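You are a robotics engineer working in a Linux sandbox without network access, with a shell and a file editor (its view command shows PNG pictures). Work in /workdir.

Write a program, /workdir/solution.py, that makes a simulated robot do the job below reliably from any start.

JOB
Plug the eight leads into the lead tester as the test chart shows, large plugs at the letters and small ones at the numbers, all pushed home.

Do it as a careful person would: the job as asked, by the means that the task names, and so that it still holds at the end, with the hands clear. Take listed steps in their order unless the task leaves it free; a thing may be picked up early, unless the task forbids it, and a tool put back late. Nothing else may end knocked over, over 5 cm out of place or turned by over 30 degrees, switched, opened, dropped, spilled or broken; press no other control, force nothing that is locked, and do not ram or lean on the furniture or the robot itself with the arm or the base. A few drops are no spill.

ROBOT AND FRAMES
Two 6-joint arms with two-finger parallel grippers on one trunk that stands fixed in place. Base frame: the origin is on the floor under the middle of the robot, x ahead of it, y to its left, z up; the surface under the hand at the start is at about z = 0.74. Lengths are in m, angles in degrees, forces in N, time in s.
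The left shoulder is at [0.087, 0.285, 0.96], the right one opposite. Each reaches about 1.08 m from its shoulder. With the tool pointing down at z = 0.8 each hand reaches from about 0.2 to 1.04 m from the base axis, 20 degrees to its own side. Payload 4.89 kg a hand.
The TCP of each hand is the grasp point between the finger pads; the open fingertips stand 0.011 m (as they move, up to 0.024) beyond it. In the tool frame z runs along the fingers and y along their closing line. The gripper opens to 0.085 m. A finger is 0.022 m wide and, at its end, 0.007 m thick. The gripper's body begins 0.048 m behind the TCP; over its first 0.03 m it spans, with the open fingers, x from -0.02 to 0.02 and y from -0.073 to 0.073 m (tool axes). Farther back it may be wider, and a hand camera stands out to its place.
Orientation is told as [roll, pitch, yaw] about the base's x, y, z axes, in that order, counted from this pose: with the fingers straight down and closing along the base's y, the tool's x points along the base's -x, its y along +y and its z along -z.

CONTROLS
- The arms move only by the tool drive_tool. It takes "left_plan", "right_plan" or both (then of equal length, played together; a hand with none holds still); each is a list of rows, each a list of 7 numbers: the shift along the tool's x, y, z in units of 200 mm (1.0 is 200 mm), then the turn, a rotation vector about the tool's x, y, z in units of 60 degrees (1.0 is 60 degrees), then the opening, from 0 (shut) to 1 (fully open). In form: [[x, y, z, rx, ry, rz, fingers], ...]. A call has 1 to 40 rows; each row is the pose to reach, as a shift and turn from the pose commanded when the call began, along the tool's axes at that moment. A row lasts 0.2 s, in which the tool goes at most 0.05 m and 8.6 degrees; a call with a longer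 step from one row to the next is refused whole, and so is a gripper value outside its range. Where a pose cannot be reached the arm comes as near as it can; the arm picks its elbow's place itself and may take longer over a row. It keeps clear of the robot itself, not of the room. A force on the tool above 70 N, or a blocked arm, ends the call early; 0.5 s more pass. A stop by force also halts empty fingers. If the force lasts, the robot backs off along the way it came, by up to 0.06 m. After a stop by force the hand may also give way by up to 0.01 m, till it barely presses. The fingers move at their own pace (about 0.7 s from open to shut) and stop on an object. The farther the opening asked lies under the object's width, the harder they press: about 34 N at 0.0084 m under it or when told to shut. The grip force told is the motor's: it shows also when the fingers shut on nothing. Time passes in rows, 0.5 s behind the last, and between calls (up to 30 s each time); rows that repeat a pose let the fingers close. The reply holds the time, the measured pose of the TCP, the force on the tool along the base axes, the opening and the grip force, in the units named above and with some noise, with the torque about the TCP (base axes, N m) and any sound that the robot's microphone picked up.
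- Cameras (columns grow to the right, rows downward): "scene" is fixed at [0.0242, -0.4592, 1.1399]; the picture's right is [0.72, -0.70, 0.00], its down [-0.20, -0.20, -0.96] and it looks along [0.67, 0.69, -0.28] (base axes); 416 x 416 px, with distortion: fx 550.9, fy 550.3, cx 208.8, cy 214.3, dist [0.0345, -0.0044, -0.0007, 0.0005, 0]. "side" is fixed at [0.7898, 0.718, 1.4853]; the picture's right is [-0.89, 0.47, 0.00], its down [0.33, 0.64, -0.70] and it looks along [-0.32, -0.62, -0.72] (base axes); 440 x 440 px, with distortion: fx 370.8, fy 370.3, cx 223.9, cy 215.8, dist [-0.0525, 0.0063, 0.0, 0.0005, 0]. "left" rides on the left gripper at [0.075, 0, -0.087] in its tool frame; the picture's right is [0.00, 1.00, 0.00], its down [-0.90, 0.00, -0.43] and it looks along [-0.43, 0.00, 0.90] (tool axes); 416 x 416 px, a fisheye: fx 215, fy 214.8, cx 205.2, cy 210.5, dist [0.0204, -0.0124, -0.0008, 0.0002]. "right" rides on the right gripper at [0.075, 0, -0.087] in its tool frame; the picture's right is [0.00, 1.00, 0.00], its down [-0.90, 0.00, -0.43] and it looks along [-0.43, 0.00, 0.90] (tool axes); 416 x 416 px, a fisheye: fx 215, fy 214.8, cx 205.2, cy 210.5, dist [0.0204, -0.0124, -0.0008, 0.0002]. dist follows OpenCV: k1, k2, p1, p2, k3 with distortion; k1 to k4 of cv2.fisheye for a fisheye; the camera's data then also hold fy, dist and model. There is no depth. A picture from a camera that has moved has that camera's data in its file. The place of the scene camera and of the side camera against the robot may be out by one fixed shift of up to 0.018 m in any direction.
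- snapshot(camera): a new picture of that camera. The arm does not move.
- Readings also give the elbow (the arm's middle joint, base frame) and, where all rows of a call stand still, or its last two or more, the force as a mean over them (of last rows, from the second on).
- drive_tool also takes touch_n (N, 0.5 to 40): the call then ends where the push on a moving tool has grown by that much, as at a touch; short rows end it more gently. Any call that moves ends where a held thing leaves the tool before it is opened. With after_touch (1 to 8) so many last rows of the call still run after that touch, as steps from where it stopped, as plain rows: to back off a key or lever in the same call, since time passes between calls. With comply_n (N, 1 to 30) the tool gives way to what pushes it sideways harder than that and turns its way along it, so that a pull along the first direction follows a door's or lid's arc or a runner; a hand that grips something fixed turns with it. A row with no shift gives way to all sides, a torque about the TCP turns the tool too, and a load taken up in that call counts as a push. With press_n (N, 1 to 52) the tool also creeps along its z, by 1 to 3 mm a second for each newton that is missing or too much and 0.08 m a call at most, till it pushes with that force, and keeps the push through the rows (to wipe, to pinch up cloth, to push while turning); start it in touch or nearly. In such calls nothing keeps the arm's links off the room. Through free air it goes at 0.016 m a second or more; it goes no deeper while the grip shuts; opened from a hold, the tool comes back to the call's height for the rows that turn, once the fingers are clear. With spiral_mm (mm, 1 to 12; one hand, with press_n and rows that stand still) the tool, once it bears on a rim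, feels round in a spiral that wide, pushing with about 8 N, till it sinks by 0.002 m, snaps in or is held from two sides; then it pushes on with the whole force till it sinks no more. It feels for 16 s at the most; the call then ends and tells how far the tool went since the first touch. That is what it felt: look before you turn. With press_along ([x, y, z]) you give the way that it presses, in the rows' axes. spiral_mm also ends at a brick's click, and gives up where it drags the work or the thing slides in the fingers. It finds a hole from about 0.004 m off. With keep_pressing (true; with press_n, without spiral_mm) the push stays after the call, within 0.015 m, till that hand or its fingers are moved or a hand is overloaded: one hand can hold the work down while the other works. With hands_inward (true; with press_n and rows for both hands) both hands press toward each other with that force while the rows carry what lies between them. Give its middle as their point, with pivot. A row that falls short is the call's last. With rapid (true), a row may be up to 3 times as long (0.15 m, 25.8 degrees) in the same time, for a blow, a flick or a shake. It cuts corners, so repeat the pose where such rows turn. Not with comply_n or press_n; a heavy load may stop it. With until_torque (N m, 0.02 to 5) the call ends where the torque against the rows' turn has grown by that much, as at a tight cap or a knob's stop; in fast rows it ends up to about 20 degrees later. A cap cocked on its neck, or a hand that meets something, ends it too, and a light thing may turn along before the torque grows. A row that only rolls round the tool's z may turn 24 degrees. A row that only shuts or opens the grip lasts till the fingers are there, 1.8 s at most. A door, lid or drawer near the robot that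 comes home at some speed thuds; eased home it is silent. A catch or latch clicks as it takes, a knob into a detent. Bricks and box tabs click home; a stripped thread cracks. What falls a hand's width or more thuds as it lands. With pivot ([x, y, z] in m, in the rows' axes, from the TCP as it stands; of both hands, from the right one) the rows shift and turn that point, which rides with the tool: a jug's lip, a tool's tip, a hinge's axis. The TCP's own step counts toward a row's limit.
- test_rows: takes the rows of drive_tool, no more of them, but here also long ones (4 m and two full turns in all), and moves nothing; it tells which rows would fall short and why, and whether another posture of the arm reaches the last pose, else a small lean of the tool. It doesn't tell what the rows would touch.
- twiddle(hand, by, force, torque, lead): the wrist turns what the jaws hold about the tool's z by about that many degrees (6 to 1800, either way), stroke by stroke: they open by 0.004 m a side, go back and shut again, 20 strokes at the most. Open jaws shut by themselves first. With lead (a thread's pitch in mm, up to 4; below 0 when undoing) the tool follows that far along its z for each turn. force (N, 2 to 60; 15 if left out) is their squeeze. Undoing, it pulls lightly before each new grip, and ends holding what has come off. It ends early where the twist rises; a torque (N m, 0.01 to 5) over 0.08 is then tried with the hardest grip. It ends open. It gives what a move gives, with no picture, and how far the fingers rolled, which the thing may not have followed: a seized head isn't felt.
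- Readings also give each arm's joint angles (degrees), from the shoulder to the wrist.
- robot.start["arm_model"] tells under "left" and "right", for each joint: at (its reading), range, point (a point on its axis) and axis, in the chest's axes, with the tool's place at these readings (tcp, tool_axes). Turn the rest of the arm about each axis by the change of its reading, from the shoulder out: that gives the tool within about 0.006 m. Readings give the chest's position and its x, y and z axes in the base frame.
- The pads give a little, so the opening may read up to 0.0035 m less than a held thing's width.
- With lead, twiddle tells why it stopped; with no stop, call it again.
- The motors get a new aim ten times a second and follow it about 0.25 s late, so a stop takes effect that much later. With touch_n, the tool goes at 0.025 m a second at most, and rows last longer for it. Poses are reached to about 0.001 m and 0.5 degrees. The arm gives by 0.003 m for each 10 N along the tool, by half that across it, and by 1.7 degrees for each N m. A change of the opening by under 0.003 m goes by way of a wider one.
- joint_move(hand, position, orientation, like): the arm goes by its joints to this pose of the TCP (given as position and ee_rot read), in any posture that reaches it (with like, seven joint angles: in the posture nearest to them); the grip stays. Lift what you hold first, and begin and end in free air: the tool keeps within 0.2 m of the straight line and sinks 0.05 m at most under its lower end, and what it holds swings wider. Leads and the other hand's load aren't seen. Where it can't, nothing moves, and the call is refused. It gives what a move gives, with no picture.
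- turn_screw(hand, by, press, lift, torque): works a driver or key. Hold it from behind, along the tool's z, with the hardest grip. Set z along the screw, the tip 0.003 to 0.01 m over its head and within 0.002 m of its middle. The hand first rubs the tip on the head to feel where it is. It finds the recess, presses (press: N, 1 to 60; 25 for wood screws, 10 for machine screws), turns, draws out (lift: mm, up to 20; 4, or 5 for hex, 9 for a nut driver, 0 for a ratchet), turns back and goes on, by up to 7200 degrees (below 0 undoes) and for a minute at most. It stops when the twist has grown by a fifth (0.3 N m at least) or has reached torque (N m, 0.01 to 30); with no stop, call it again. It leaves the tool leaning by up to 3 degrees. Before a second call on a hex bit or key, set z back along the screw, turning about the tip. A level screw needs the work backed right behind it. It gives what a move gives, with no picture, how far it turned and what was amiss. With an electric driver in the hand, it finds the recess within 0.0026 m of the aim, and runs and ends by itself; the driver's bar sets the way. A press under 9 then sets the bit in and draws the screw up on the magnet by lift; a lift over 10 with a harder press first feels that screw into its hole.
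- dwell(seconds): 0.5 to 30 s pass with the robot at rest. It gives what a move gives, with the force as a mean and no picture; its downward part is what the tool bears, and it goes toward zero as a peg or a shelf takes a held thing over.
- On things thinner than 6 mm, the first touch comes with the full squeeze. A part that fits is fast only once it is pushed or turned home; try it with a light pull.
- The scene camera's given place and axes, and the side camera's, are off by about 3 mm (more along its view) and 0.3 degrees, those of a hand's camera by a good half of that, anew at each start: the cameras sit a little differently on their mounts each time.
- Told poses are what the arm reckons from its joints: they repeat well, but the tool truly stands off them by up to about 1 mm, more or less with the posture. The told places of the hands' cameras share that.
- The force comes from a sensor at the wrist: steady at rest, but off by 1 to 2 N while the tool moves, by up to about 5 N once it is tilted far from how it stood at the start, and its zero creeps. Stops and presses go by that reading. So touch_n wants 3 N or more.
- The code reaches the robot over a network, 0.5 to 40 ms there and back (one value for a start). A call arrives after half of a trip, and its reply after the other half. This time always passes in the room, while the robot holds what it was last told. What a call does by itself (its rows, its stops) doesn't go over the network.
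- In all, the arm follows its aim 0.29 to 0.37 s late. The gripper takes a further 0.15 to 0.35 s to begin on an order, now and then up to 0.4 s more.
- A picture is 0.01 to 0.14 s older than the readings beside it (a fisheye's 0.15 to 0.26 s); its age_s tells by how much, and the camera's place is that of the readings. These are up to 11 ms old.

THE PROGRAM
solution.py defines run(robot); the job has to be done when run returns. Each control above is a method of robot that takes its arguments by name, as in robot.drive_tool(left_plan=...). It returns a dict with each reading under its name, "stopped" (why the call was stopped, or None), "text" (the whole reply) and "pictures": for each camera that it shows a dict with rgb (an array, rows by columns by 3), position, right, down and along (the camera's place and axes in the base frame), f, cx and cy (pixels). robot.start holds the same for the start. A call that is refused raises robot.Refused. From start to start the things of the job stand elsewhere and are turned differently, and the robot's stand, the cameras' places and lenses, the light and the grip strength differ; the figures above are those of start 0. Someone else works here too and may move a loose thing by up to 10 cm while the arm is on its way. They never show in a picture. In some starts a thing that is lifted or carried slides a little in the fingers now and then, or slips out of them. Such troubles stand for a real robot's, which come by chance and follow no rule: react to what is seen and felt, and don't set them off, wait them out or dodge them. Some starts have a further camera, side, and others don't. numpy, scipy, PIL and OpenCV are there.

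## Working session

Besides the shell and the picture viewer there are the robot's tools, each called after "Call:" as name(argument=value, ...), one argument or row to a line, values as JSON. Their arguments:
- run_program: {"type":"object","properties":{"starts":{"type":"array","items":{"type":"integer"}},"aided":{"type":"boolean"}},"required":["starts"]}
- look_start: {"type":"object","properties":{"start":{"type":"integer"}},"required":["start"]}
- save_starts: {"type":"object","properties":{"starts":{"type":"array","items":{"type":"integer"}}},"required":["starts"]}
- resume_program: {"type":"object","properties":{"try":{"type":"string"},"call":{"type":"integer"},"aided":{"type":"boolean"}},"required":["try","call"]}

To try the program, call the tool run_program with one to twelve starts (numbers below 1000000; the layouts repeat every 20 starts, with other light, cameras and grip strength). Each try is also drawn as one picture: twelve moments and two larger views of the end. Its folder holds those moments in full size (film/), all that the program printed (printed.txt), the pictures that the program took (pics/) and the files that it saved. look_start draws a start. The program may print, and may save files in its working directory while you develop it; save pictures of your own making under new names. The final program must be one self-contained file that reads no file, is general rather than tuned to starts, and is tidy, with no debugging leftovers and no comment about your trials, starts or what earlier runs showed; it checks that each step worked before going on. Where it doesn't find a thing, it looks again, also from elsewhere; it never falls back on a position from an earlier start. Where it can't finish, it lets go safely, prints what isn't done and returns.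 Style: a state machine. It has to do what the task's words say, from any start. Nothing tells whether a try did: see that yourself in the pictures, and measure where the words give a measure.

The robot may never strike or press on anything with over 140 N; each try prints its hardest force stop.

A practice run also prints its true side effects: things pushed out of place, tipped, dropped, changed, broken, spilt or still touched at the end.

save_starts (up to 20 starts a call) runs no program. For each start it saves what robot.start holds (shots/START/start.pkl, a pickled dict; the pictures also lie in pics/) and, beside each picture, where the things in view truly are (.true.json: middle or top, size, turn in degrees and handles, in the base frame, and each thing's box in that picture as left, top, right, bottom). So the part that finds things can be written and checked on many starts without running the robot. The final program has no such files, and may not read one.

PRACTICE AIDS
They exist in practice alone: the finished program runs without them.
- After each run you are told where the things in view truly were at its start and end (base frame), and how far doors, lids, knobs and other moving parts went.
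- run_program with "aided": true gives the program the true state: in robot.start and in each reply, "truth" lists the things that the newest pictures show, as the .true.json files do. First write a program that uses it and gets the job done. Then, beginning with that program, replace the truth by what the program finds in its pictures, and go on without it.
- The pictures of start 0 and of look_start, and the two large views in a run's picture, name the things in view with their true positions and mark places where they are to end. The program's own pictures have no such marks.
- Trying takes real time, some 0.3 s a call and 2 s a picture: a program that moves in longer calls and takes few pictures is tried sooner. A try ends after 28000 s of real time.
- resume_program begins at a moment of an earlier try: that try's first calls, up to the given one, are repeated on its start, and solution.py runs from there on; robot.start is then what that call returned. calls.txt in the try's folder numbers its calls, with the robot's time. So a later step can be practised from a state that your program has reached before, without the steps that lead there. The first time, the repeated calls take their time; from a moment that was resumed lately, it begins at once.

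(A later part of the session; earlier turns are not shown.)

```bash
cd /workdir && wc -l src/* solution.py && cat build.sh && cat src/f_job.py
```

```text
   122 src/a_geom.py
   120 src/b_tester.py
    73 src/c_chart.py
   346 src/d_plugs.py
   108 src/e_hand.py
   520 src/f_job.py
  1326 solution.py
  2615 total
#!/bin/bash
# build.sh [final]
cd /workdir
if [ "$1" = final ]; then
  cat src/[a-f]_*.py | grep -v 'dbg(\|DEBUG' > solution.py
else
  (cat src/a_*.py dev/dbg.py src/[b-f]_*.py) > solution.py
fi
python -m py_compile solution.py && wc -l solution.py


# ---------------------------------------------------------------- the job

CLEAR = TABLE + 0.16                # an empty hand passes over the tester and the leads at this height
COMBING = TABLE + 0.0265            # the TCP's height with the fingertips just off the table
TILTED = 0.027                      # a plug held this high over the table leaves room for the tilted gripper
HANGING = 0.34                      # a plug held this high over the table has its whole lead in the air
GRIP = {"large": np.array([-0.007, 0, 0.0215]), "small": np.array([-0.007, 0, 0.023])}     # the TCP in a plug's frame
TOUCH, SNAG, PUSH = 4, 6, 15        # newtons: near the table, with a lead in hand, into a socket
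ATTEMPTS = 9


def raised(pose, by):
    return pose + [0, 0, by, 0, 0, 0]


class Job:
    """The state machine. Each state is a method that returns the next one."""

    def __init__(self, robot):
        self.robot = robot
        self.hands = [Hand(robot, "left"), Hand(robot, "right")]
        self.hand = self.hands[0]
        self.tester = self.sockets = self.ground = None
        self.seen = {}                              # the loose plugs, by (lead, kind)
        self.glimpsed = []                          # all that looked like a plug during a search
        self.seated = []
        self.attempts = collections.Counter()
        self.lead = self.kind = self.lane = self.plug = None
        self.resting = None                         # the hand's pose at which the held plug lies on the table
        DEBUG['state'] = lambda: dict(mount={h.side: h.mount for h in self.hands}, tester=self.tester and (self.tester.origin, self.tester.yaw), key=self.key, white=self.hand.white, colours=self.hand.colours, seated=list(self.seated), side=self.hand.side)

    def run(self, state):
        while state:
            dbg('==', state.__name__, self.key)
            try:
                state = state()
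            except self.robot.Refused as refusal:
                print("A call was refused:", refusal)
                state = self.recover if self.may_try("refusal") else None
        self.report()

    def report(self):
        if self.sockets is None:
            print("Not done: the tester or its chart couldn't be made out, so nothing is plugged in.")
            return
        empty = [LABELS[kind][self.sockets[kind][lead]] for kind in FACE for lead in range(SOCKETS)
                 if (lead, kind) not in self.seated]
        print("")  # dbg(
        print("Not done: no plug is home in", ", ".join(sorted(empty))) if empty else print("All plugs are home.")

    @property
    def key(self):
        return self.lead, self.kind

    def may_try(self, what):
        self.attempts[what] += 1
        return self.attempts[what] <= ATTEMPTS

    def seat(self, lead, kind, back=0.0):
        """The frame of a plug that is home in its socket, or so far short of it."""
        place = socket_place(kind, self.sockets[kind][lead]) - [BODY[kind][0] / 2 + back, 0, 0]
        return Frame(self.tester.world(place), self.tester.axes)

    def gate(self, lead, kind):
        """The frame of a plug that stands just before its socket."""
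        return self.seat(lead, kind, NOSE[kind][0] + 0.007)

    def holding(self, point, yaw, pitch=0.0, roll=0.0):
        """The hand's pose that puts the held plug's middle at this point."""
        return np.array([*(point + turned(yaw, pitch, roll) @ GRIP[self.kind]), yaw, pitch, roll])

    def holds(self):
        return self.hand.opening < self.hand.width - 0.002 and self.hand.width > BODY[self.kind][2] - 0.002

    def in_front(self, point):
        """Whether the point lies on the stretch of table where only leads are to be expected."""
        ahead, left, _ = self.tester.local(point)
        return ahead < -0.03 and abs(left) < 0.3 and point[0] > KEEP_OFF[2]

    def is_plug(self, plug):
        return plug.lead is not None and plug.likeness > (PLAUSIBLE if self.in_front(plug.pose[:3]) else CONVINCING)

    # ---- moving and looking

    def use(self, hand):
        if hand is not self.hand:
            self.park(self.hand)
            self.hand = hand

    def park(self, hand):
        if hand.aim[2] < CLEAR - 0.02:
            hand.move([*hand.aim[:2], CLEAR, *hand.aim[3:]])
        hand.move([0.5, hand.sign * 0.62, 1.2, 0])

    def travel(self, pose, **options):
        """Takes the empty hand to a pose, over whatever stands between."""
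        hand = self.hand
        top = max(CLEAR, min(hand.aim[2], pose[2]))
        path = []
        if hand.aim[2] < top - 0.02:
            path.append([*hand.aim[:2], top, *hand.aim[3:]])
        if pose[2] < top - 0.02:
            path.append([*pose[:2], top, *pose[3:]])
        return hand.move(*path, pose, **options)

    def descend(self, pose):
        """Lowers the hand to a pose near the table. Returns whether nothing was in the way."""
        if self.hand.move(raised(pose, 0.035), step=0.025):
            self.hand.move(pose, step=0.005, touch_n=TOUCH)
        return math.dist(self.hand.pose[:3], pose[:3]) < 0.0027

    def hoist(self):
        """Lifts the held plug; returns whether it came up freely.

        A large plug goes up till its whole lead hangs, a small one toward its large one, so that its wire is slack.
        """
        hand = self.hand
        top = np.array([*hand.aim[:2], TABLE + HANGING + GRIP["large"][2], hand.aim[3], 0, 0])
        way = self.seat(self.lead, "large").origin - hand.aim[:3]
        if self.kind == "small":
            top[:3] = *(hand.aim[:3] + 0.45 * way)[:2], TABLE + 0.17
        elif not hand.reaches(top):
            top[:2] += 0.5 * way[:2]
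        lifted = hand.move(raised(hand.aim, 0.04), top, step=0.01, touch_n=SNAG)
        self.seen = {key: plug for key, plug in self.seen.items() if key[0] != self.lead}
        print("snag", hand.force.round(), round(hand.pose[2] - TABLE, 2), end=' ') if not lifted else 0  # dbg(
        return lifted and self.holds()

    def astride(self, ahead, left=0.0):
        """The hand's pose just off the table at a place in the plug's frame, the fingers along the plug."""
        yaw = self.plug.pose[3]
        return self.hand.feasible([*Frame([*self.plug.pose[:2], COMBING], turned(yaw)).at(ahead, left), yaw])

    def straddle(self, ahead, opening):
        """Sets the fingers down on either side of the plug's axis. Returns whether there was room for them."""
        hand, pose = self.hand, self.astride(ahead)
        if hand.opening < hand.width - 0.002:
            hand.move(opening=hand.width + 0.004)
        hand.move([*hand.aim[:2], max(hand.aim[2], COMBING + 0.035), *hand.aim[3:]])
        return (self.tester.local(pose[:3])[0] < -0.045
                and hand.move(raised(pose, 0.035), opening=opening, step=0.025, rest=3) and self.descend(pose))

    def look_from(self, point, yaw, pitch=0.0):
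        self.travel(pose_for_camera(point, yaw, pitch), opening=FULL_OPENING, rest=2)
        return self.hand.look()

    def look_over(self, point):
        """Looks down on the table round a point and notes the plugs there."""
        point = np.array([min(point[0], self.tester.origin[0] - 0.02), point[1], TABLE + 0.25])
        while not (able := [hand for hand in self.hands if hand.reaches(pose_for_camera(point, 0))]):
            point[:2] += 0.05 * (self.tester.at(-0.15) - point)[:2]
        self.use(self.hand if self.hand in able else able[0])
        sight = Sight(self.look_from(point, 0), self.hand.white)
        self.ground.update(sight)
        for plug in sorted(find_plugs(sight, self.tester, self.hand.colours), key=lambda plug: plug.likeness):
            key = plug.lead, plug.kind
            rivals = [other for other, old in self.seen.items() if other == key or old.distance(plug) < 0.012]
            surest = max((self.seen[other].likeness for other in rivals), default=0)
            if key not in self.seated and self.is_plug(plug) and plug.likeness > min(surest, DISTINCT):
                self.seen = {other: old for other, old in self.seen.items() if other not in rivals} | {key: plug}
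            if self.in_front(plug.pose[:3]):
                self.glimpsed.append(plug)

    def viewpoints(self):
        """Points over which the table in front of the tester and beside it is seen, the likeliest first."""
        return [self.tester.origin + [x, y, 0] for x, y in (
            (-0.04, 0.25), (-0.2, 0.17), (-0.16, -0.03), (-0.2, -0.23), (-0.03, -0.27),
            (-0.08, -0.14), (-0.08, 0.1), (-0.28, 0.26), (-0.3, 0.0), (-0.27, -0.35), (-0.1, -0.38))]

    def free_spot(self, near):
        """A bare place on the table near a point, where the plug can lie clear of the sockets with a slack wire."""
        spots = Frame([*near[:2], TABLE], self.tester.axes).at(span(0.08, 0.005)[:, None], span(0.08, 0.005)[None])
        spots = spots.reshape(-1, 3)
        ahead = self.tester.local(spots)[:, 0]
        from_socket = np.linalg.norm(spots - self.gate(self.lead, "large").origin, axis=1)
        unfit = np.maximum(ahead + (0.08 if self.kind == "large" else 0.14), 0) + np.maximum(from_socket - 0.2, 0)
        detour = np.linalg.norm(spots[:, :2] - near[:2], axis=1)
        return spots[np.argmax(np.minimum(self.ground.room(spots), 0.03) - unfit - 0.1 * detour)]

    # ---- states: getting to know the place

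    def start(self):
        spotted = (spot_tester(View(self.robot.start["pictures"][hand.side], hand.mount)) for hand in self.hands)
        self.tester = next(filter(None, spotted), None)
        self.use(self.hands[1])
        return self.find_tester

    def find_tester(self):
        places = [(self.tester.at(-0.08, 0, 0.36), self.tester.yaw)] if self.tester else []
        places += [(np.array([x, y, TABLE + 0.4]), 0) for x in (0.42, 0.52) for y in (0.1, -0.1, 0.3)]
        if self.may_try("tester"):
            for point, yaw in places:
                spotted = self.hand.reaches(pose_for_camera(point, yaw)) and spot_tester(self.look_from(point, yaw))
                if spotted:
                    self.tester = spotted
                    return self.measure_tester
        return self.finish

    def measure_tester(self):
        sightings = []
        for ahead, left, up, yaw, pitch in [(-0.12, 0.10, 0.18, -45, -15), (-0.12, -0.10, 0.18, 45, -15),
                                            (-0.16, 0, 0.17, 0, -30)]:
            view = self.look_from(self.tester.at(ahead, left, up), self.tester.yaw + yaw, pitch)
            sightings.append((view, spot_marks(view, self.tester)))
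        fit = fit_tester(sightings, self.tester, self.hand.mount)
        if fit is None:
            return self.find_tester
        self.tester, self.hand.mount = fit
        return self.study_chart if self.hand.white is None else self.survey

    def study_chart(self):
        """Each hand reads the chart with its own camera; two readings have to agree."""
        for ahead, left, up in [(-0.14, 0, 0.29), (-0.18, 0.06, 0.27), (-0.18, -0.06, 0.31), (-0.11, 0, 0.33)]:
            reading = read_chart(self.look_from(self.tester.at(ahead, left, up), 0, -62), self.tester)
            dbg('CHART', reading and (reading[0].round(), reading[2]))
            if reading is None:
                continue
            earlier = self.sockets
            self.hand.white, self.hand.colours, self.sockets = reading
            if earlier is None:
                self.use(self.hands[0])
                return self.find_tester
            if earlier == self.sockets:
                return self.survey
        self.hand.white = None
        return self.find_tester

    def survey(self):
        self.ground, self.seen = Ground(self.tester, self.hands), {}
        for count, point in enumerate(self.viewpoints(), 1):
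            self.look_over(point)
            distinct = [key for key, plug in self.seen.items() if plug.likeness > DISTINCT]
            if count >= 5 and len(distinct + self.seated) == 2 * SOCKETS:
                break
        for key in distinct:
            self.ground.on_table += list(loose_wire([self.seen[key]]) if not self.seated else [self.seen[key].pose[:3]])
        _pk.dump((self.tester.origin, self.tester.yaw, {k: p.pose for k, p in self.seen.items()}, self.ground.taken), open('survey.pkl', 'wb'))  # dbg(
        print(len(distinct), end=' ')  # dbg(
        return self.choose

    # ---- states: one plug, from the table into its socket

    def choose(self):
        """The large plugs go in first. Then the small ones, the last laid first, since it lies on top.

        A plug that has failed three times gives way to the others.
        """
        def due(key):
            return key not in self.seated and self.attempts[key] < ATTEMPTS

        gates = {lead: self.gate(lead, "large") for lead in range(SOCKETS) if due((lead, "large"))}
        small = [lead for lead, kind in reversed(self.seated) if kind == "large" and due((lead, "small"))]
        if gates:
            if self.kind:
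                for left in (0.13, -0.13):
                    self.look_over(self.tester.at(-0.17, left))
            handicaps = {lead: 8 * (self.attempts[lead, "large"] // 3 + ((lead, "large") not in self.seen))
                         for lead in gates}
            self.lead, self.lane = plan_lanes(self.tester, gates, self.seen, self.ground, handicaps)
            self.kind = "large"
        elif small:
            self.lead, self.kind = min(small, key=lambda lead: self.attempts[lead, "small"] // 3), "small"
        else:
            return self.check
        self.attempts[self.key] += 1
        print(f'\n{"ROYGBUPK"[self.lead]}{self.kind[0]}', end=' ')  # dbg(
        return self.find_plug

    def find_plug(self):
        """Looks where the plug should be, then everywhere; at last it takes the nearest thing that may be it, half hidden."""
        last_seen = self.seen.pop(self.key, None)
        self.glimpsed = [last_seen] if last_seen else []
        likeliest = last_seen.frame.at(-0.02) if last_seen else self.seat(self.lead, "large", 0.16).origin
        for place in [likeliest - [0.02, 0, 0]] + self.viewpoints():
            self.look_over(place)
            if self.key in self.seen and self.seen[self.key].likeness > CONVINCING:
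                break
        if self.key in self.seen:
            self.plug = self.seen[self.key]
            return self.approach
        print("unfound", len(self.glimpsed), end=' ')  # dbg(
        self.attempts[self.key] += 1
        distinct = [plug for plug in self.seen.values() if plug.likeness > DISTINCT]
        hidden = [plug for plug in self.glimpsed if all(plug.distance(other) > 0.012 for other in distinct)]
        if not hidden:
            return self.choose
        self.plug = min(hidden, key=lambda plug: math.dist(plug.pose[:3], likeliest))
        return self.approach

    def approach(self):
        """Picks the hand and the way round for it to turn; the wire likes best to be turned back to the left."""
        point, gate = self.plug.pose[:3], self.gate(*self.key)
        top = np.array([*point[:2], TABLE + (HANGING if self.kind == "large" else 0.15) + GRIP[self.kind][2]])
        turn = wrap(self.plug.pose[3] - self.tester.yaw + 60) - 60
        yaws = self.tester.yaw + np.array([turn, turn - math.copysign(360, turn)])

        def cost(hand, yaw):
            return (abs(hand.feasible([*point, yaw])[3] - yaw) + 3 * (yaw != yaws[0]) + (hand is not self.hand)
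                    + 2 * self.attempts[self.key, hand.side] + 30 * (not hand.reaches(gate.at(0, 0, 0.08)))
                    + 30 * (not hand.reaches(top)) + 300 * (not hand.reaches(point)))

        hand, yaw = min(itertools.product(self.hands, yaws), key=lambda way: cost(*way))
        if cost(hand, yaw) > 100:
            print("out of reach", end=' ')  # dbg(
            return self.choose
        self.use(hand)
        self.attempts[self.key, hand.side] += 1
        self.plug.pose[3] = yaw
        return self.inspect

    def inspect(self):
        """Measures the plug in two close views."""
        hand, yaw = self.hand, self.plug.pose[3]
        frame, patches = Frame(self.plug.pose[:3], turned(yaw)), []
        for left, go in ((0.055, self.travel), (-0.055, hand.move)):
            go([*frame.at(0.025, left, 0.12), yaw], opening=FULL_OPENING, rest=2)
            patches.append(Patch(Sight(hand.look(), hand.white).without(self.plug.neighbours), frame.origin))
        plug = Plug(self.kind, [*frame.origin, yaw, 0, 0], patches, FREE, hand.colours)
        dbg('    fit', plug.pose[:3].round(4), plug.pose[3:].round(), round(plug.likeness, 3), plug.colour.round(2))
        print(hand.side[0], *(self.tester.local(plug.pose[:3]) * 1000).round().astype(int), '|', *(plug.pose[3:] - [self.tester.yaw, 0, 0]).round().astype(int), round(plug.likeness, 2), end=' ')  # dbg(
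        if plug.likeness > PLAUSIBLE:
            self.plug = plug
        if self.is_plug(plug) and plug.lead == self.lead:
            self.seen[self.key] = plug
            return self.grasp
        print("doubt", end=' ')  # dbg(
        return self.comb if plug.likeness > 0.5 and self.in_front(self.plug.pose[:3]) else self.choose

    def grasp(self):
        """Takes the plug by its flanks. The width of the grip tells whether it holds just those."""
        hand, (length, width, height) = self.hand, BODY[self.kind]
        point, (yaw, pitch, _) = self.plug.pose[:3].copy(), self.plug.pose[3:]
        if point[2] < TABLE + height / 2 + 0.003 and abs(pitch) < 7:
            point[2], pitch = TABLE + height / 2, 0.0
        point[2] = max(point[2], TABLE + height / 2 + length / 2 * math.sin(math.radians(abs(pitch))))
        follows = self.attempts[self.key] % 3 != 0 or pitch == 0
        self.resting = hand.feasible(self.holding(point, yaw, pitch * follows))
        askew = length * abs(math.sin(math.radians(self.resting[3] - yaw)))
        if not (hand.move(raised(self.resting, 0.1), opening=width + 0.007 + askew, rest=3) and self.descend(self.resting)):
            print("blocked", round((hand.pose[2] - self.resting[2]) * 1000), end=' ')  # dbg(
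            return self.tug if self.attempts[self.key] % 2 else self.comb
        hand.move(opening=width - 0.003)
        gentle = hand.width
        hand.move(opening=0 if gentle < width + 0.00055 else None)
        print('w', gentle, hand.width if abs(hand.width - gentle) > 0.0004 else '', end=' ')  # dbg(
        if not self.holds():
            return self.let_go
        if hand.width < width - 0.0018:
            return self.topple
        if gentle > width + 0.00055:
            return self.shift if self.attempts[self.key] % 2 else self.comb
        return self.lift if follows and hand.reaches(self.gate(*self.key).at(0, 0, 0.08)) else self.shift

    def lift(self):
        if not self.hoist():
            return self.put_back
        return self.lay if self.kind == "large" else self.carry

    def lay(self):
        """Lowers the hanging lead along its lane, so that the small plug lands on free table."""
        hand, gate, (angle, length) = self.hand, self.gate(*self.key), self.lane
        lane = Frame([*gate.origin[:2], TABLE], turned(self.tester.yaw + angle))
        print(f'lane {angle} {length} c{DEBUG["plan"][1]:.1f} ->', *(self.tester.local(laid_wire(gate, *self.lane)[-1])[:2] * 1000).round().astype(int), end=' ')  # dbg(
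        start = 0.135 - length / 0.7
        top, *way_down = (self.holding(lane.at(*place), lane.yaw) for place in (
            (start, 0.008, HANGING), (start, 0.008, 0.26), (start + 0.02, 0.008, 0.21), (0, 0, 0.125)))
        self.resting = self.holding(self.free_spot(gate.at(-0.05)) + UP * BODY["large"][2] / 2, self.tester.yaw)
        laid = (hand.move(top, step=0.03, rest=3) and self.holds()
                and hand.move(*way_down, self.holding(lane.at(0, 0, 0.1), self.tester.yaw), step=0.02))
        return self.present if laid and self.holds() else self.put_back

    def carry(self):
        gate, yaw = self.gate(*self.key), self.tester.yaw
        carried = self.hand.move(self.holding(gate.at(-0.06, 0, 0.08), yaw), self.holding(gate.at(0, 0, 0.045), yaw), step=0.02)
        return self.present if carried and self.holds() else self.put_back

    def present(self):
        """Lowers the plug before its socket, and sees by the labels that the tester still stands where it did."""
        hand = self.hand
        pose = self.holding(self.gate(*self.key).origin, self.tester.yaw)
        hand.move(pose, step=0.006, touch_n=SNAG, rest=2)
        view = hand.look()
        if all(spot_label(view, self.tester, kind, index, 0.004) is None for kind in FACE for index in range(SOCKETS)):
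            print("no label", end=' ')  # dbg(
            self.ground = None
        print("gate blocked", round((hand.pose[2] - pose[2]) * 1000), end=' ') if hand.pose[2] > pose[2] + 0.003 else 0  # dbg(
        return self.insert if self.ground and self.holds() and hand.pose[2] < pose[2] + 0.003 else self.put_back

    def insert(self):
        """Pushes the plug in till it snaps. One that is cocked gets a loose grip for a moment, to right itself."""
        hand = self.hand
        hand.snapped = False
        home = self.holding(self.seat(*self.key).origin, self.tester.yaw)  # dbg(
        for spiral, afresh in ((6, True), (3, False), (12, True), (3, False)):
            if afresh:
                hand.move(self.holding(self.seat(*self.key, NOSE[self.kind][0] + 0.003).origin, self.tester.yaw),
                          step=0.005)
            else:
                hand.move(opening=hand.width - 0.001)
                hand.move([*hand.aim[:3], self.tester.yaw], opening=0, rest=6)
            if not hand.snapped:
                hand.feel_in(PUSH, spiral)
            print('[', *((hand.pose - home)[:3] @ self.tester.axes * 1000).round(1), hand.heard, ']', end=' ')  # dbg(
            if hand.snapped:
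                self.seated.append(self.key)
                return self.let_go
            if not self.holds():
                return self.let_go
        hand.move(self.holding(self.gate(*self.key).origin, self.tester.yaw), step=0.005)
        return self.put_back

    def let_go(self):
        hand = self.hand
        if self.key not in self.seated and not self.holds(): print('lost', hand.width, end=' ')  # dbg(
        hand.move(opening=max(hand.width, BODY[self.kind][2]) + 0.008)
        away = hand.frame.at(0, 0, 0.04)
        hand.move([*away, *hand.aim[3:]], [*away[:2], max(away[2], CLEAR), hand.aim[3]], step=0.025)
        return self.choose if self.ground else self.find_tester

    # ---- states: setting things right

    def put_back(self):
        """Lays a plug that didn't get into its socket on the table again."""
        hand = self.hand
        if self.holds():
            level = min(hand.aim[2] + 0.1, TABLE + 0.14)
            hand.move([*hand.aim[:2], max(hand.aim[2], level), hand.aim[3]],
                      [*(hand.aim[:2] + self.resting[:2]) / 2, level, self.resting[3]], step=0.02)
            self.descend(self.resting)
        return self.let_go

    def shift(self, roll=0.0, held_at=0.0):
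        """Moves a plug that lies awkwardly to a free spot."""
        hand = self.hand
        print('shift', roll or '', end=' ')  # dbg(
        lying = self.free_spot(self.plug.pose[:3]) + UP * (TILTED if roll else BODY[self.kind][2] / 2)
        self.resting = self.holding(lying + held_at * turned(hand.aim[3])[:, 0], hand.aim[3], 0, roll)
        if hand.move(raised(hand.aim, 0.035), raised(self.resting, 0.035), step=0.01, touch_n=SNAG):
            self.descend(self.resting)
        else:
            self.descend(self.holding([*hand.aim[:2], lying[2]], hand.aim[3]))
        return self.let_go

    def topple(self):
        """Tilts a plug that lies on its side, so that it falls flat when let go; the other way each time.

        A large plug is tilted while its lead hangs, so that no twist in the wire rolls it back.
        """
        hand, yaw = self.hand, self.tester.yaw
        roll = math.copysign(58, self.tester.local(hand.aim[:3])[1]) * (-1) ** self.attempts[self.key, "topple"]
        self.attempts[self.key, "topple"] += 1
        if self.kind == "small":
            return self.shift(roll)
        print('topple', roll, end=' ')  # dbg(
        spot = Frame(self.free_spot(self.gate(*self.key).at(-0.06)) + UP * TILTED, self.tester.axes)
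        if not (self.hoist() and hand.move(self.holding(spot.at(-0.07, 0, 0.28), yaw, 0, roll), step=0.03, rest=3)):
            return self.put_back
        self.descend(self.holding(spot.origin, yaw, 0, roll))
        return self.let_go

    def tug(self):
        """Pinches a crowded plug by its boot or its nose, draws it out that way and moves it to a free spot."""
        hand, end = self.hand, BODY[self.kind][0] / 2 + 0.013
        print('tug', end=' ')  # dbg(
        for ahead, width in ((-end, BOOT[1]), (end, NOSE[self.kind][1])):
            if self.straddle(ahead, width + 0.006):
                hand.move(opening=0)
                print(ahead, hand.width, end=' ')  # dbg(
                if hand.width < 0.003:
                    return self.let_go
                hand.move(self.astride(2 * ahead), step=0.005, touch_n=TOUCH)
                return self.shift(held_at=ahead)
        return self.comb

    def comb(self):
        """Frees a plug from what lies against it or over it.

        The fingers slide astride along it, sway, and then draw it out the way they came.
        """
        hand, width = self.hand, BODY[self.kind][1]
        print('comb', end=' ')  # dbg(
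        for start in (-0.025, 0.03, -0.042, 0.045)[::1 if self.attempts[self.key] % 4 else -1]:
            if self.straddle(start, width + 0.009):
                print(start, end=' ')  # dbg(
                stroke = (-math.copysign(0.025, start), 0), (0, 0), (0, 0.018), (0, -0.018), (0, 0)
                hand.move(*(self.astride(*place) for place in stroke), step=0.005, touch_n=TOUCH)
                hand.move(opening=width - 0.003)
                if self.holds():
                    hand.move(self.astride(math.copysign(0.04, start)), step=0.005, touch_n=TOUCH)
                break
        return self.let_go

    def recover(self):
        """After a refused call: frees the hand and begins again with the tester."""
        self.ground = None
        return self.put_back if self.kind and self.holds() else self.find_tester

    # ---- states: the end

    def check(self):
        """Looks at the sockets; a plug whose socket shows empty has come out and is due again."""
        empty = set()
        for ahead, left, up, yaw, pitch in [(-0.17, 0.06, 0.2, -15, -25), (-0.17, -0.06, 0.2, 15, -25)]:
            view = self.look_from(self.tester.at(ahead, left, up), self.tester.yaw + yaw, pitch)
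            empty |= {(lead, kind) for lead, kind in self.seated
                      if spot_socket(view, self.tester, kind, self.sockets[kind][lead], 0.003) is not None}
        print('\nEMPTY', empty) if empty else 0  # dbg(
        self.seated = [key for key in self.seated if key not in empty]
        return self.choose if empty else self.finish

    def finish(self):
        self.park(self.hand)


def run(robot):
    robot = Logged(robot)  # dbg(
    job = Job(robot)
    job.run(job.start)
```

```bash
cd /workdir && cat src/e_hand.py && cat dev/resume.py
```

```text
# ---------------------------------------------------------------- the hands

FULL_OPENING = 0.085
CAMERA = np.array([-0.075, 0.0, 0.087])     # in the hand's frame (ahead, left, up)
TOOL = np.diag([-1.0, 1.0, -1.0])           # the tool's axes in the hand's frame
WRIST_OFFSET = 0.1333
WRIST_TURN = 172
KEEP_OFF = 0.277, 0.31, 0.235               # how near a hand may come to its arm's base, the other's, and the trunk


def pose_for_camera(point, yaw, pitch=0.0):
    return np.array([*(point - turned(yaw, pitch) @ CAMERA), yaw, pitch, 0.0])


class Hand:
    """One arm with its camera. A pose is (x, y, z, yaw, pitch, roll); the yaw is not wrapped."""

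    def __init__(self, robot, side):
        self.robot, self.side = robot, side
        self.sign = 1 if side == "left" else -1
        self.base = np.array(robot.start["arm_model"][side]["point"][0][:2]) + robot.start["chest position"][:2]
        self.other_base = self.base * [1, -1]
        self.mount = np.zeros(6)
        self.white = self.colours = None        # the chart's, as this hand's camera sees them
        self.opening = FULL_OPENING
        self.snapped = False                    # whether a snap was heard since this was cleared
        self.aim = np.zeros(6)
        self.read(robot.start)
        self.aim = self.pose.copy()

    def read(self, reply):
        roll, pitch, yaw = reply[self.side + "_ee_rot"]
        self.pose = np.array([*reply[self.side + "_position"], self.aim[3] + wrap(yaw - self.aim[3]), pitch, roll])
        self.force = np.array(reply.get(self.side + "_mean force", reply[self.side + "_ft_force"]), float)
        self.width = reply[self.side + "_width"]
        self.snapped |= "snap" in str(reply.get("heard"))
        self.heard = str(reply.get("heard", ""))  # dbg(
        self.stopped = reply["stopped"]

    @property
    def frame(self):
        return Frame(self.pose[:3], turned(*self.pose[3:]))

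    def clearance(self, points):
        """How far inside the arm's reach these points lie, with the fingers down."""
        own, other = (np.linalg.norm(points[..., :2] - base, axis=-1) for base in (self.base, self.other_base))
        farthest = 0.11 + np.sqrt(0.79 ** 2 - (points[..., 2] - 0.718) ** 2)
        return np.min([own - KEEP_OFF[0], other - KEEP_OFF[1], points[..., 0] - KEEP_OFF[2], farthest - own], 0)

    def reaches(self, point):
        return self.clearance(point) > 0

    def feasible(self, pose):
        """The nearest pose that keeps off the other arm, with a yaw that the wrist can turn to there."""
        pose = np.array([*pose, 0, 0][:6], float)
        pose[:2] += (pose[:2] - self.other_base) * max(KEEP_OFF[1] / math.dist(pose[:2], self.other_base) - 1, 0)
        dx, dy = pose[:2] - self.base
        middle = math.degrees(math.atan2(dy, dx) + self.sign * math.asin(min(WRIST_OFFSET / math.hypot(dx, dy), 1)))
        pose[3] = np.clip(pose[3], middle - WRIST_TURN, middle + WRIST_TURN)
        return pose

    def move(self, *poses, opening=None, step=0.044, rest=0, **options):
        """Drives through the poses. Returns whether it got there.

        After rows of `rest` the hand goes on from its measured place, so that small errors don't add up.
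        """
        if opening is not None:
            self.opening = min(opening, FULL_OPENING)
        path, last = [], self.aim
        for pose in map(self.feasible, poses or [self.aim]):
            count = max(1, math.ceil(np.linalg.norm(pose[:3] - last[:3]) / step),
                        math.ceil(np.abs(pose[3:] - last[3:]).sum() / 8.2))
            path += [self.feasible(last + (pose - last) * (i + 1) / count) for i in range(count)]
            last = pose
        path += [last] * rest
        while path:
            count = sum(1 for _ in itertools.takewhile(lambda p: abs(p[3] - self.aim[3]) < 150, path[:40]))
            part, path = path[:count], path[count:]
            axes = turned(*self.aim[3:]) @ TOOL
            rows = [[*((pose[:3] - self.aim[:3]) @ axes / 0.2),
                     *(Rotation.from_matrix(axes.T @ turned(*pose[3:]) @ TOOL).as_rotvec(degrees=True) / 60),
                     self.opening / FULL_OPENING] for pose in part]
            if not self.drive(rows, part[-1], **options):
                return False
        if rest:
            self.aim = np.array([*self.pose[:3], *self.aim[3:]])
        return True

    def drive(self, rows, aim, **options):
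        """Plays the rows. Returns whether they got to the aim; else the hand goes on from where it stands."""
        reply = self.robot.drive_tool(**{self.side + "_plan": np.array(rows).tolist()}, **options)
        self.aim = aim
        self.read(reply)
        short = "as far as the arm can" in reply["text"] or np.any(np.abs(self.pose - aim) > [0.007] * 3 + [4] * 3)
        if self.stopped or short or "commanded pose is now" in reply["text"]:
            dbg('    TEXT', short, [l for l in reply["text"].split("\n") if "row" in l or "pose" in l]) if not self.stopped else 0
            self.aim = self.pose.copy()
        return not (self.stopped or short)

    def feel_in(self, force, spiral):
        """Presses the held plug ahead, feeling round for the hole."""
        self.drive([[0.0] * 7] * 2, self.aim, press_n=force, spiral_mm=spiral, press_along=[-1, 0, 0])
        self.aim = self.pose.copy()

    def look(self):
        return View(self.robot.snapshot(camera=self.side)["pictures"][self.side], self.mount)
# resume.py RUN CALL [extra code file] : solution.py that goes on from that call of that run
import sys,pickle,glob,re,subprocess,numpy as np
run,call=sys.argv[1],int(sys.argv[2])
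subprocess.run(['/workdir/build.sh'])
src=open('/workdir/solution.py').read()
info={}; last=None; seated=[]; key=None
for l in open(f'/workdir/runs/{run}/log.txt'):
    m=re.match(r'\s+\[(\d+)\]',l)
    if m and int(m.group(1))>call: break
    if l.startswith('=='): key=eval(l[l.index('('):])
    if 'spiral_mm' in l and ' snap ' in l: seated.append(key)
    if m and 'snap ' in l and 't=' not in l:
        r=pickle.load(open(f'/workdir/runs/{run}/v_{int(m.group(1)):04d}.pkl','rb')); last=r['hand']; side=list(r['pictures'])[0]
        if last['white'] is not None: info[side]=(last['white'].tolist(),last['colours'].tolist())
        else: info.pop(side,None)
if 'right' not in info:
    exec(open('/workdir/dev/lv.py').read())
    v=load(run,11); w,c,_=read_chart(v,Frame(last['tester'][0],turned(last['tester'][1]))); info['right']=(w.tolist(),c.tolist())
sv=pickle.load(open(f'/workdir/runs/{run}/survey.pkl','rb'))
extra=open(sys.argv[3]).read() if len(sys.argv)>3 else ''
src=src[:src.index('def run(robot)')]+extra+f'''
def run(robot):
    robot.start.setdefault("arm_model", dict(left=dict(point=[[0.06,0.42,0]]), right=dict(point=[[0.06,-0.42,0]])))
    robot.start["chest position"]=np.zeros(3)
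    robot = Logged(robot)
    job = Job(robot)
    job.tester=Frame({last['tester'][0].tolist()},turned({last['tester'][1]}))
    job.sockets=dict(large=[2,5,0,7,1,4,6,3],small=[0,3,2,5,1,7,6,4])
    job.seated={seated}
    for h in job.hands:
        h.mount=np.array({ {k:v.tolist() for k,v in last['mount'].items()} }[h.side]); h.white,h.colours=map(np.array,{info}[h.side])
    job.hand=job.hands[{int(side=='right')}]
    job.ground=Ground(job.tester,job.hands); job.kind='large'; job.lead=0
    job.ground.on_table+=[np.array(p) for p in {[p[:3].round(3).tolist() for p in sv[2].values()]}]
    job.ground.on_table+=[job.tester.at(-0.26,v) for v in (-0.25,0.25)]
    job.run(globals().get('first_state',lambda j:j.choose)(job))
'''
open('/workdir/solution.py','w').write(src); print(seated,side)
```

Call:
resume_program(
  try="022_start74",
  call=319,
  aided=true,
)

```text
start 74: the program ran to its end; ended at 1350 s after 303 calls; force stops 0; side effects: none; picture: runs/023_start74/film.png
truly, at the start (base frame, m): red test lead middle [0.474, 0.391, 0.743]; red lead large plug middle [0.572, 0.364, 0.747], turned -112.0 degrees; red lead small plug middle [0.516, 0.354, 0.746], turned -112.0 degrees; orange test lead middle [0.406, -0.047, 0.743]; orange lead large plug middle [0.508, -0.048, 0.747], turned -97.0 degrees; orange lead small plug middle [0.456, -0.072, 0.746], turned -97.0 degrees; yellow test lead middle [0.433, 0.191, 0.743]; yellow lead large plug middle [0.535, 0.192, 0.747], turned -95.0 degrees; yellow lead small plug middle [0.483, 0.167, 0.746], turned -95.0 degrees; green test lead middle [0.463, 0.082, 0.743]; green lead large plug middle [0.566, 0.084, 0.747], turned -101.0 degrees; green lead small plug middle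 [0.512, 0.063, 0.746], turned -101.0 degrees; blue test lead middle [0.389, 0.474, 0.743]; blue lead large plug middle [0.486, 0.441, 0.747], turned -115.0 degrees; blue lead small plug middle [0.428, 0.435, 0.746], turned -115.0 degrees; purple test lead middle [0.45, 0.121, 0.743]
truly, at the end (base frame, m): red test lead middle [0.626, 0.246, 0.763]; red lead large plug middle [0.661, 0.197, 0.761], turned -100.0 degrees; red lead small plug middle [0.708, 0.266, 0.808], turned -99.0 degrees; orange test lead middle [0.612, 0.151, 0.782]; orange lead large plug middle [0.643, 0.085, 0.761], turned -101.0 degrees; orange lead small plug middle [0.69, 0.154, 0.807], turned -98.0 degrees; yellow test lead middle [0.642, 0.237, 0.778]; yellow lead large plug middle [0.673, 0.272, 0.761], turned -100.0 degrees; yellow lead small plug middle [0.695, 0.192, 0.807], turned -101.0 degrees; green test lead middle [0.591, 0.067, 0.785]; green lead large plug middle [0.632, 0.01, 0.761], turned -101.0 degrees; green lead small plug middle [0.678, 0.078, 0.808], turned -99.0 degrees; blue test lead middle [0.634, 0.242, 0.777]; blue lead large plug middle [0.667, 0.235, 0.761], turned -100.0 degrees; blue lead small plug middle [0.701, 0.229, 0.808], turned -99.0 degrees; purple test lead middle [0.586, 0.059, 0.784]

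Ol l -105 -53 9 | 6 -6 23 0.96 w 0.0172 0.0148 topple -58.0 
Ol r -130 -14 10 | -11 10 11 0.93 w 0.0172 0.0148 topple 58.0 
Ol l -89 -54 14 | -22 20 -16 0.82 w 0.0169 0.0148 topple -58.0 
Ol r -82 -36 8 | -67 -1 -3 0.96 w 0.02  lane 0 0.185 c0.6 -> -215 -79 [ 0.9 0.1 0.9 snap ] 
Os r -205 -110 9 | -100 -4 16 0.99 w 0.0164  shift  
Os l -230 -73 6 | -128 -1 0 0.99 w 0.0151  [ 1.3 -0.3 1.2 snap ] 
Ps l -75 -217 6 | -46 -1 -1 0.98 w 0.0148  [ 0.5 -0.4 -0.3 snap ] 
Ys l -197 250 9 | 184 14 1 0.98 w 0.0148  [ -1.2 -0.4 -0.3 snap ] 
Gs l -227 -152 6 | -139 -2 0 0.99 w 0.0148  [ 0.5 -0.8 0.5 snap ] 
Us l -224 -15 6 | -131 -1 -1 0.99 w 0.0151  [ 1.3 -0.8 0.9 snap ] 
Bs l -162 249 7 | 162 0 1 0.98 w 0.0148  [ 1.7 -0.5 0.9 snap ] 
Rs l -199 171 6 | 183 0 -1 0.99 w 0.0148  [ 1.1 -0.8 1.0 snap ] 
Ks l -221 86 6 | -157 -2 -2 0.99 w 0.0151  [ 0.7 -0.2 1.0 snap ] 
All plugs are home.
```

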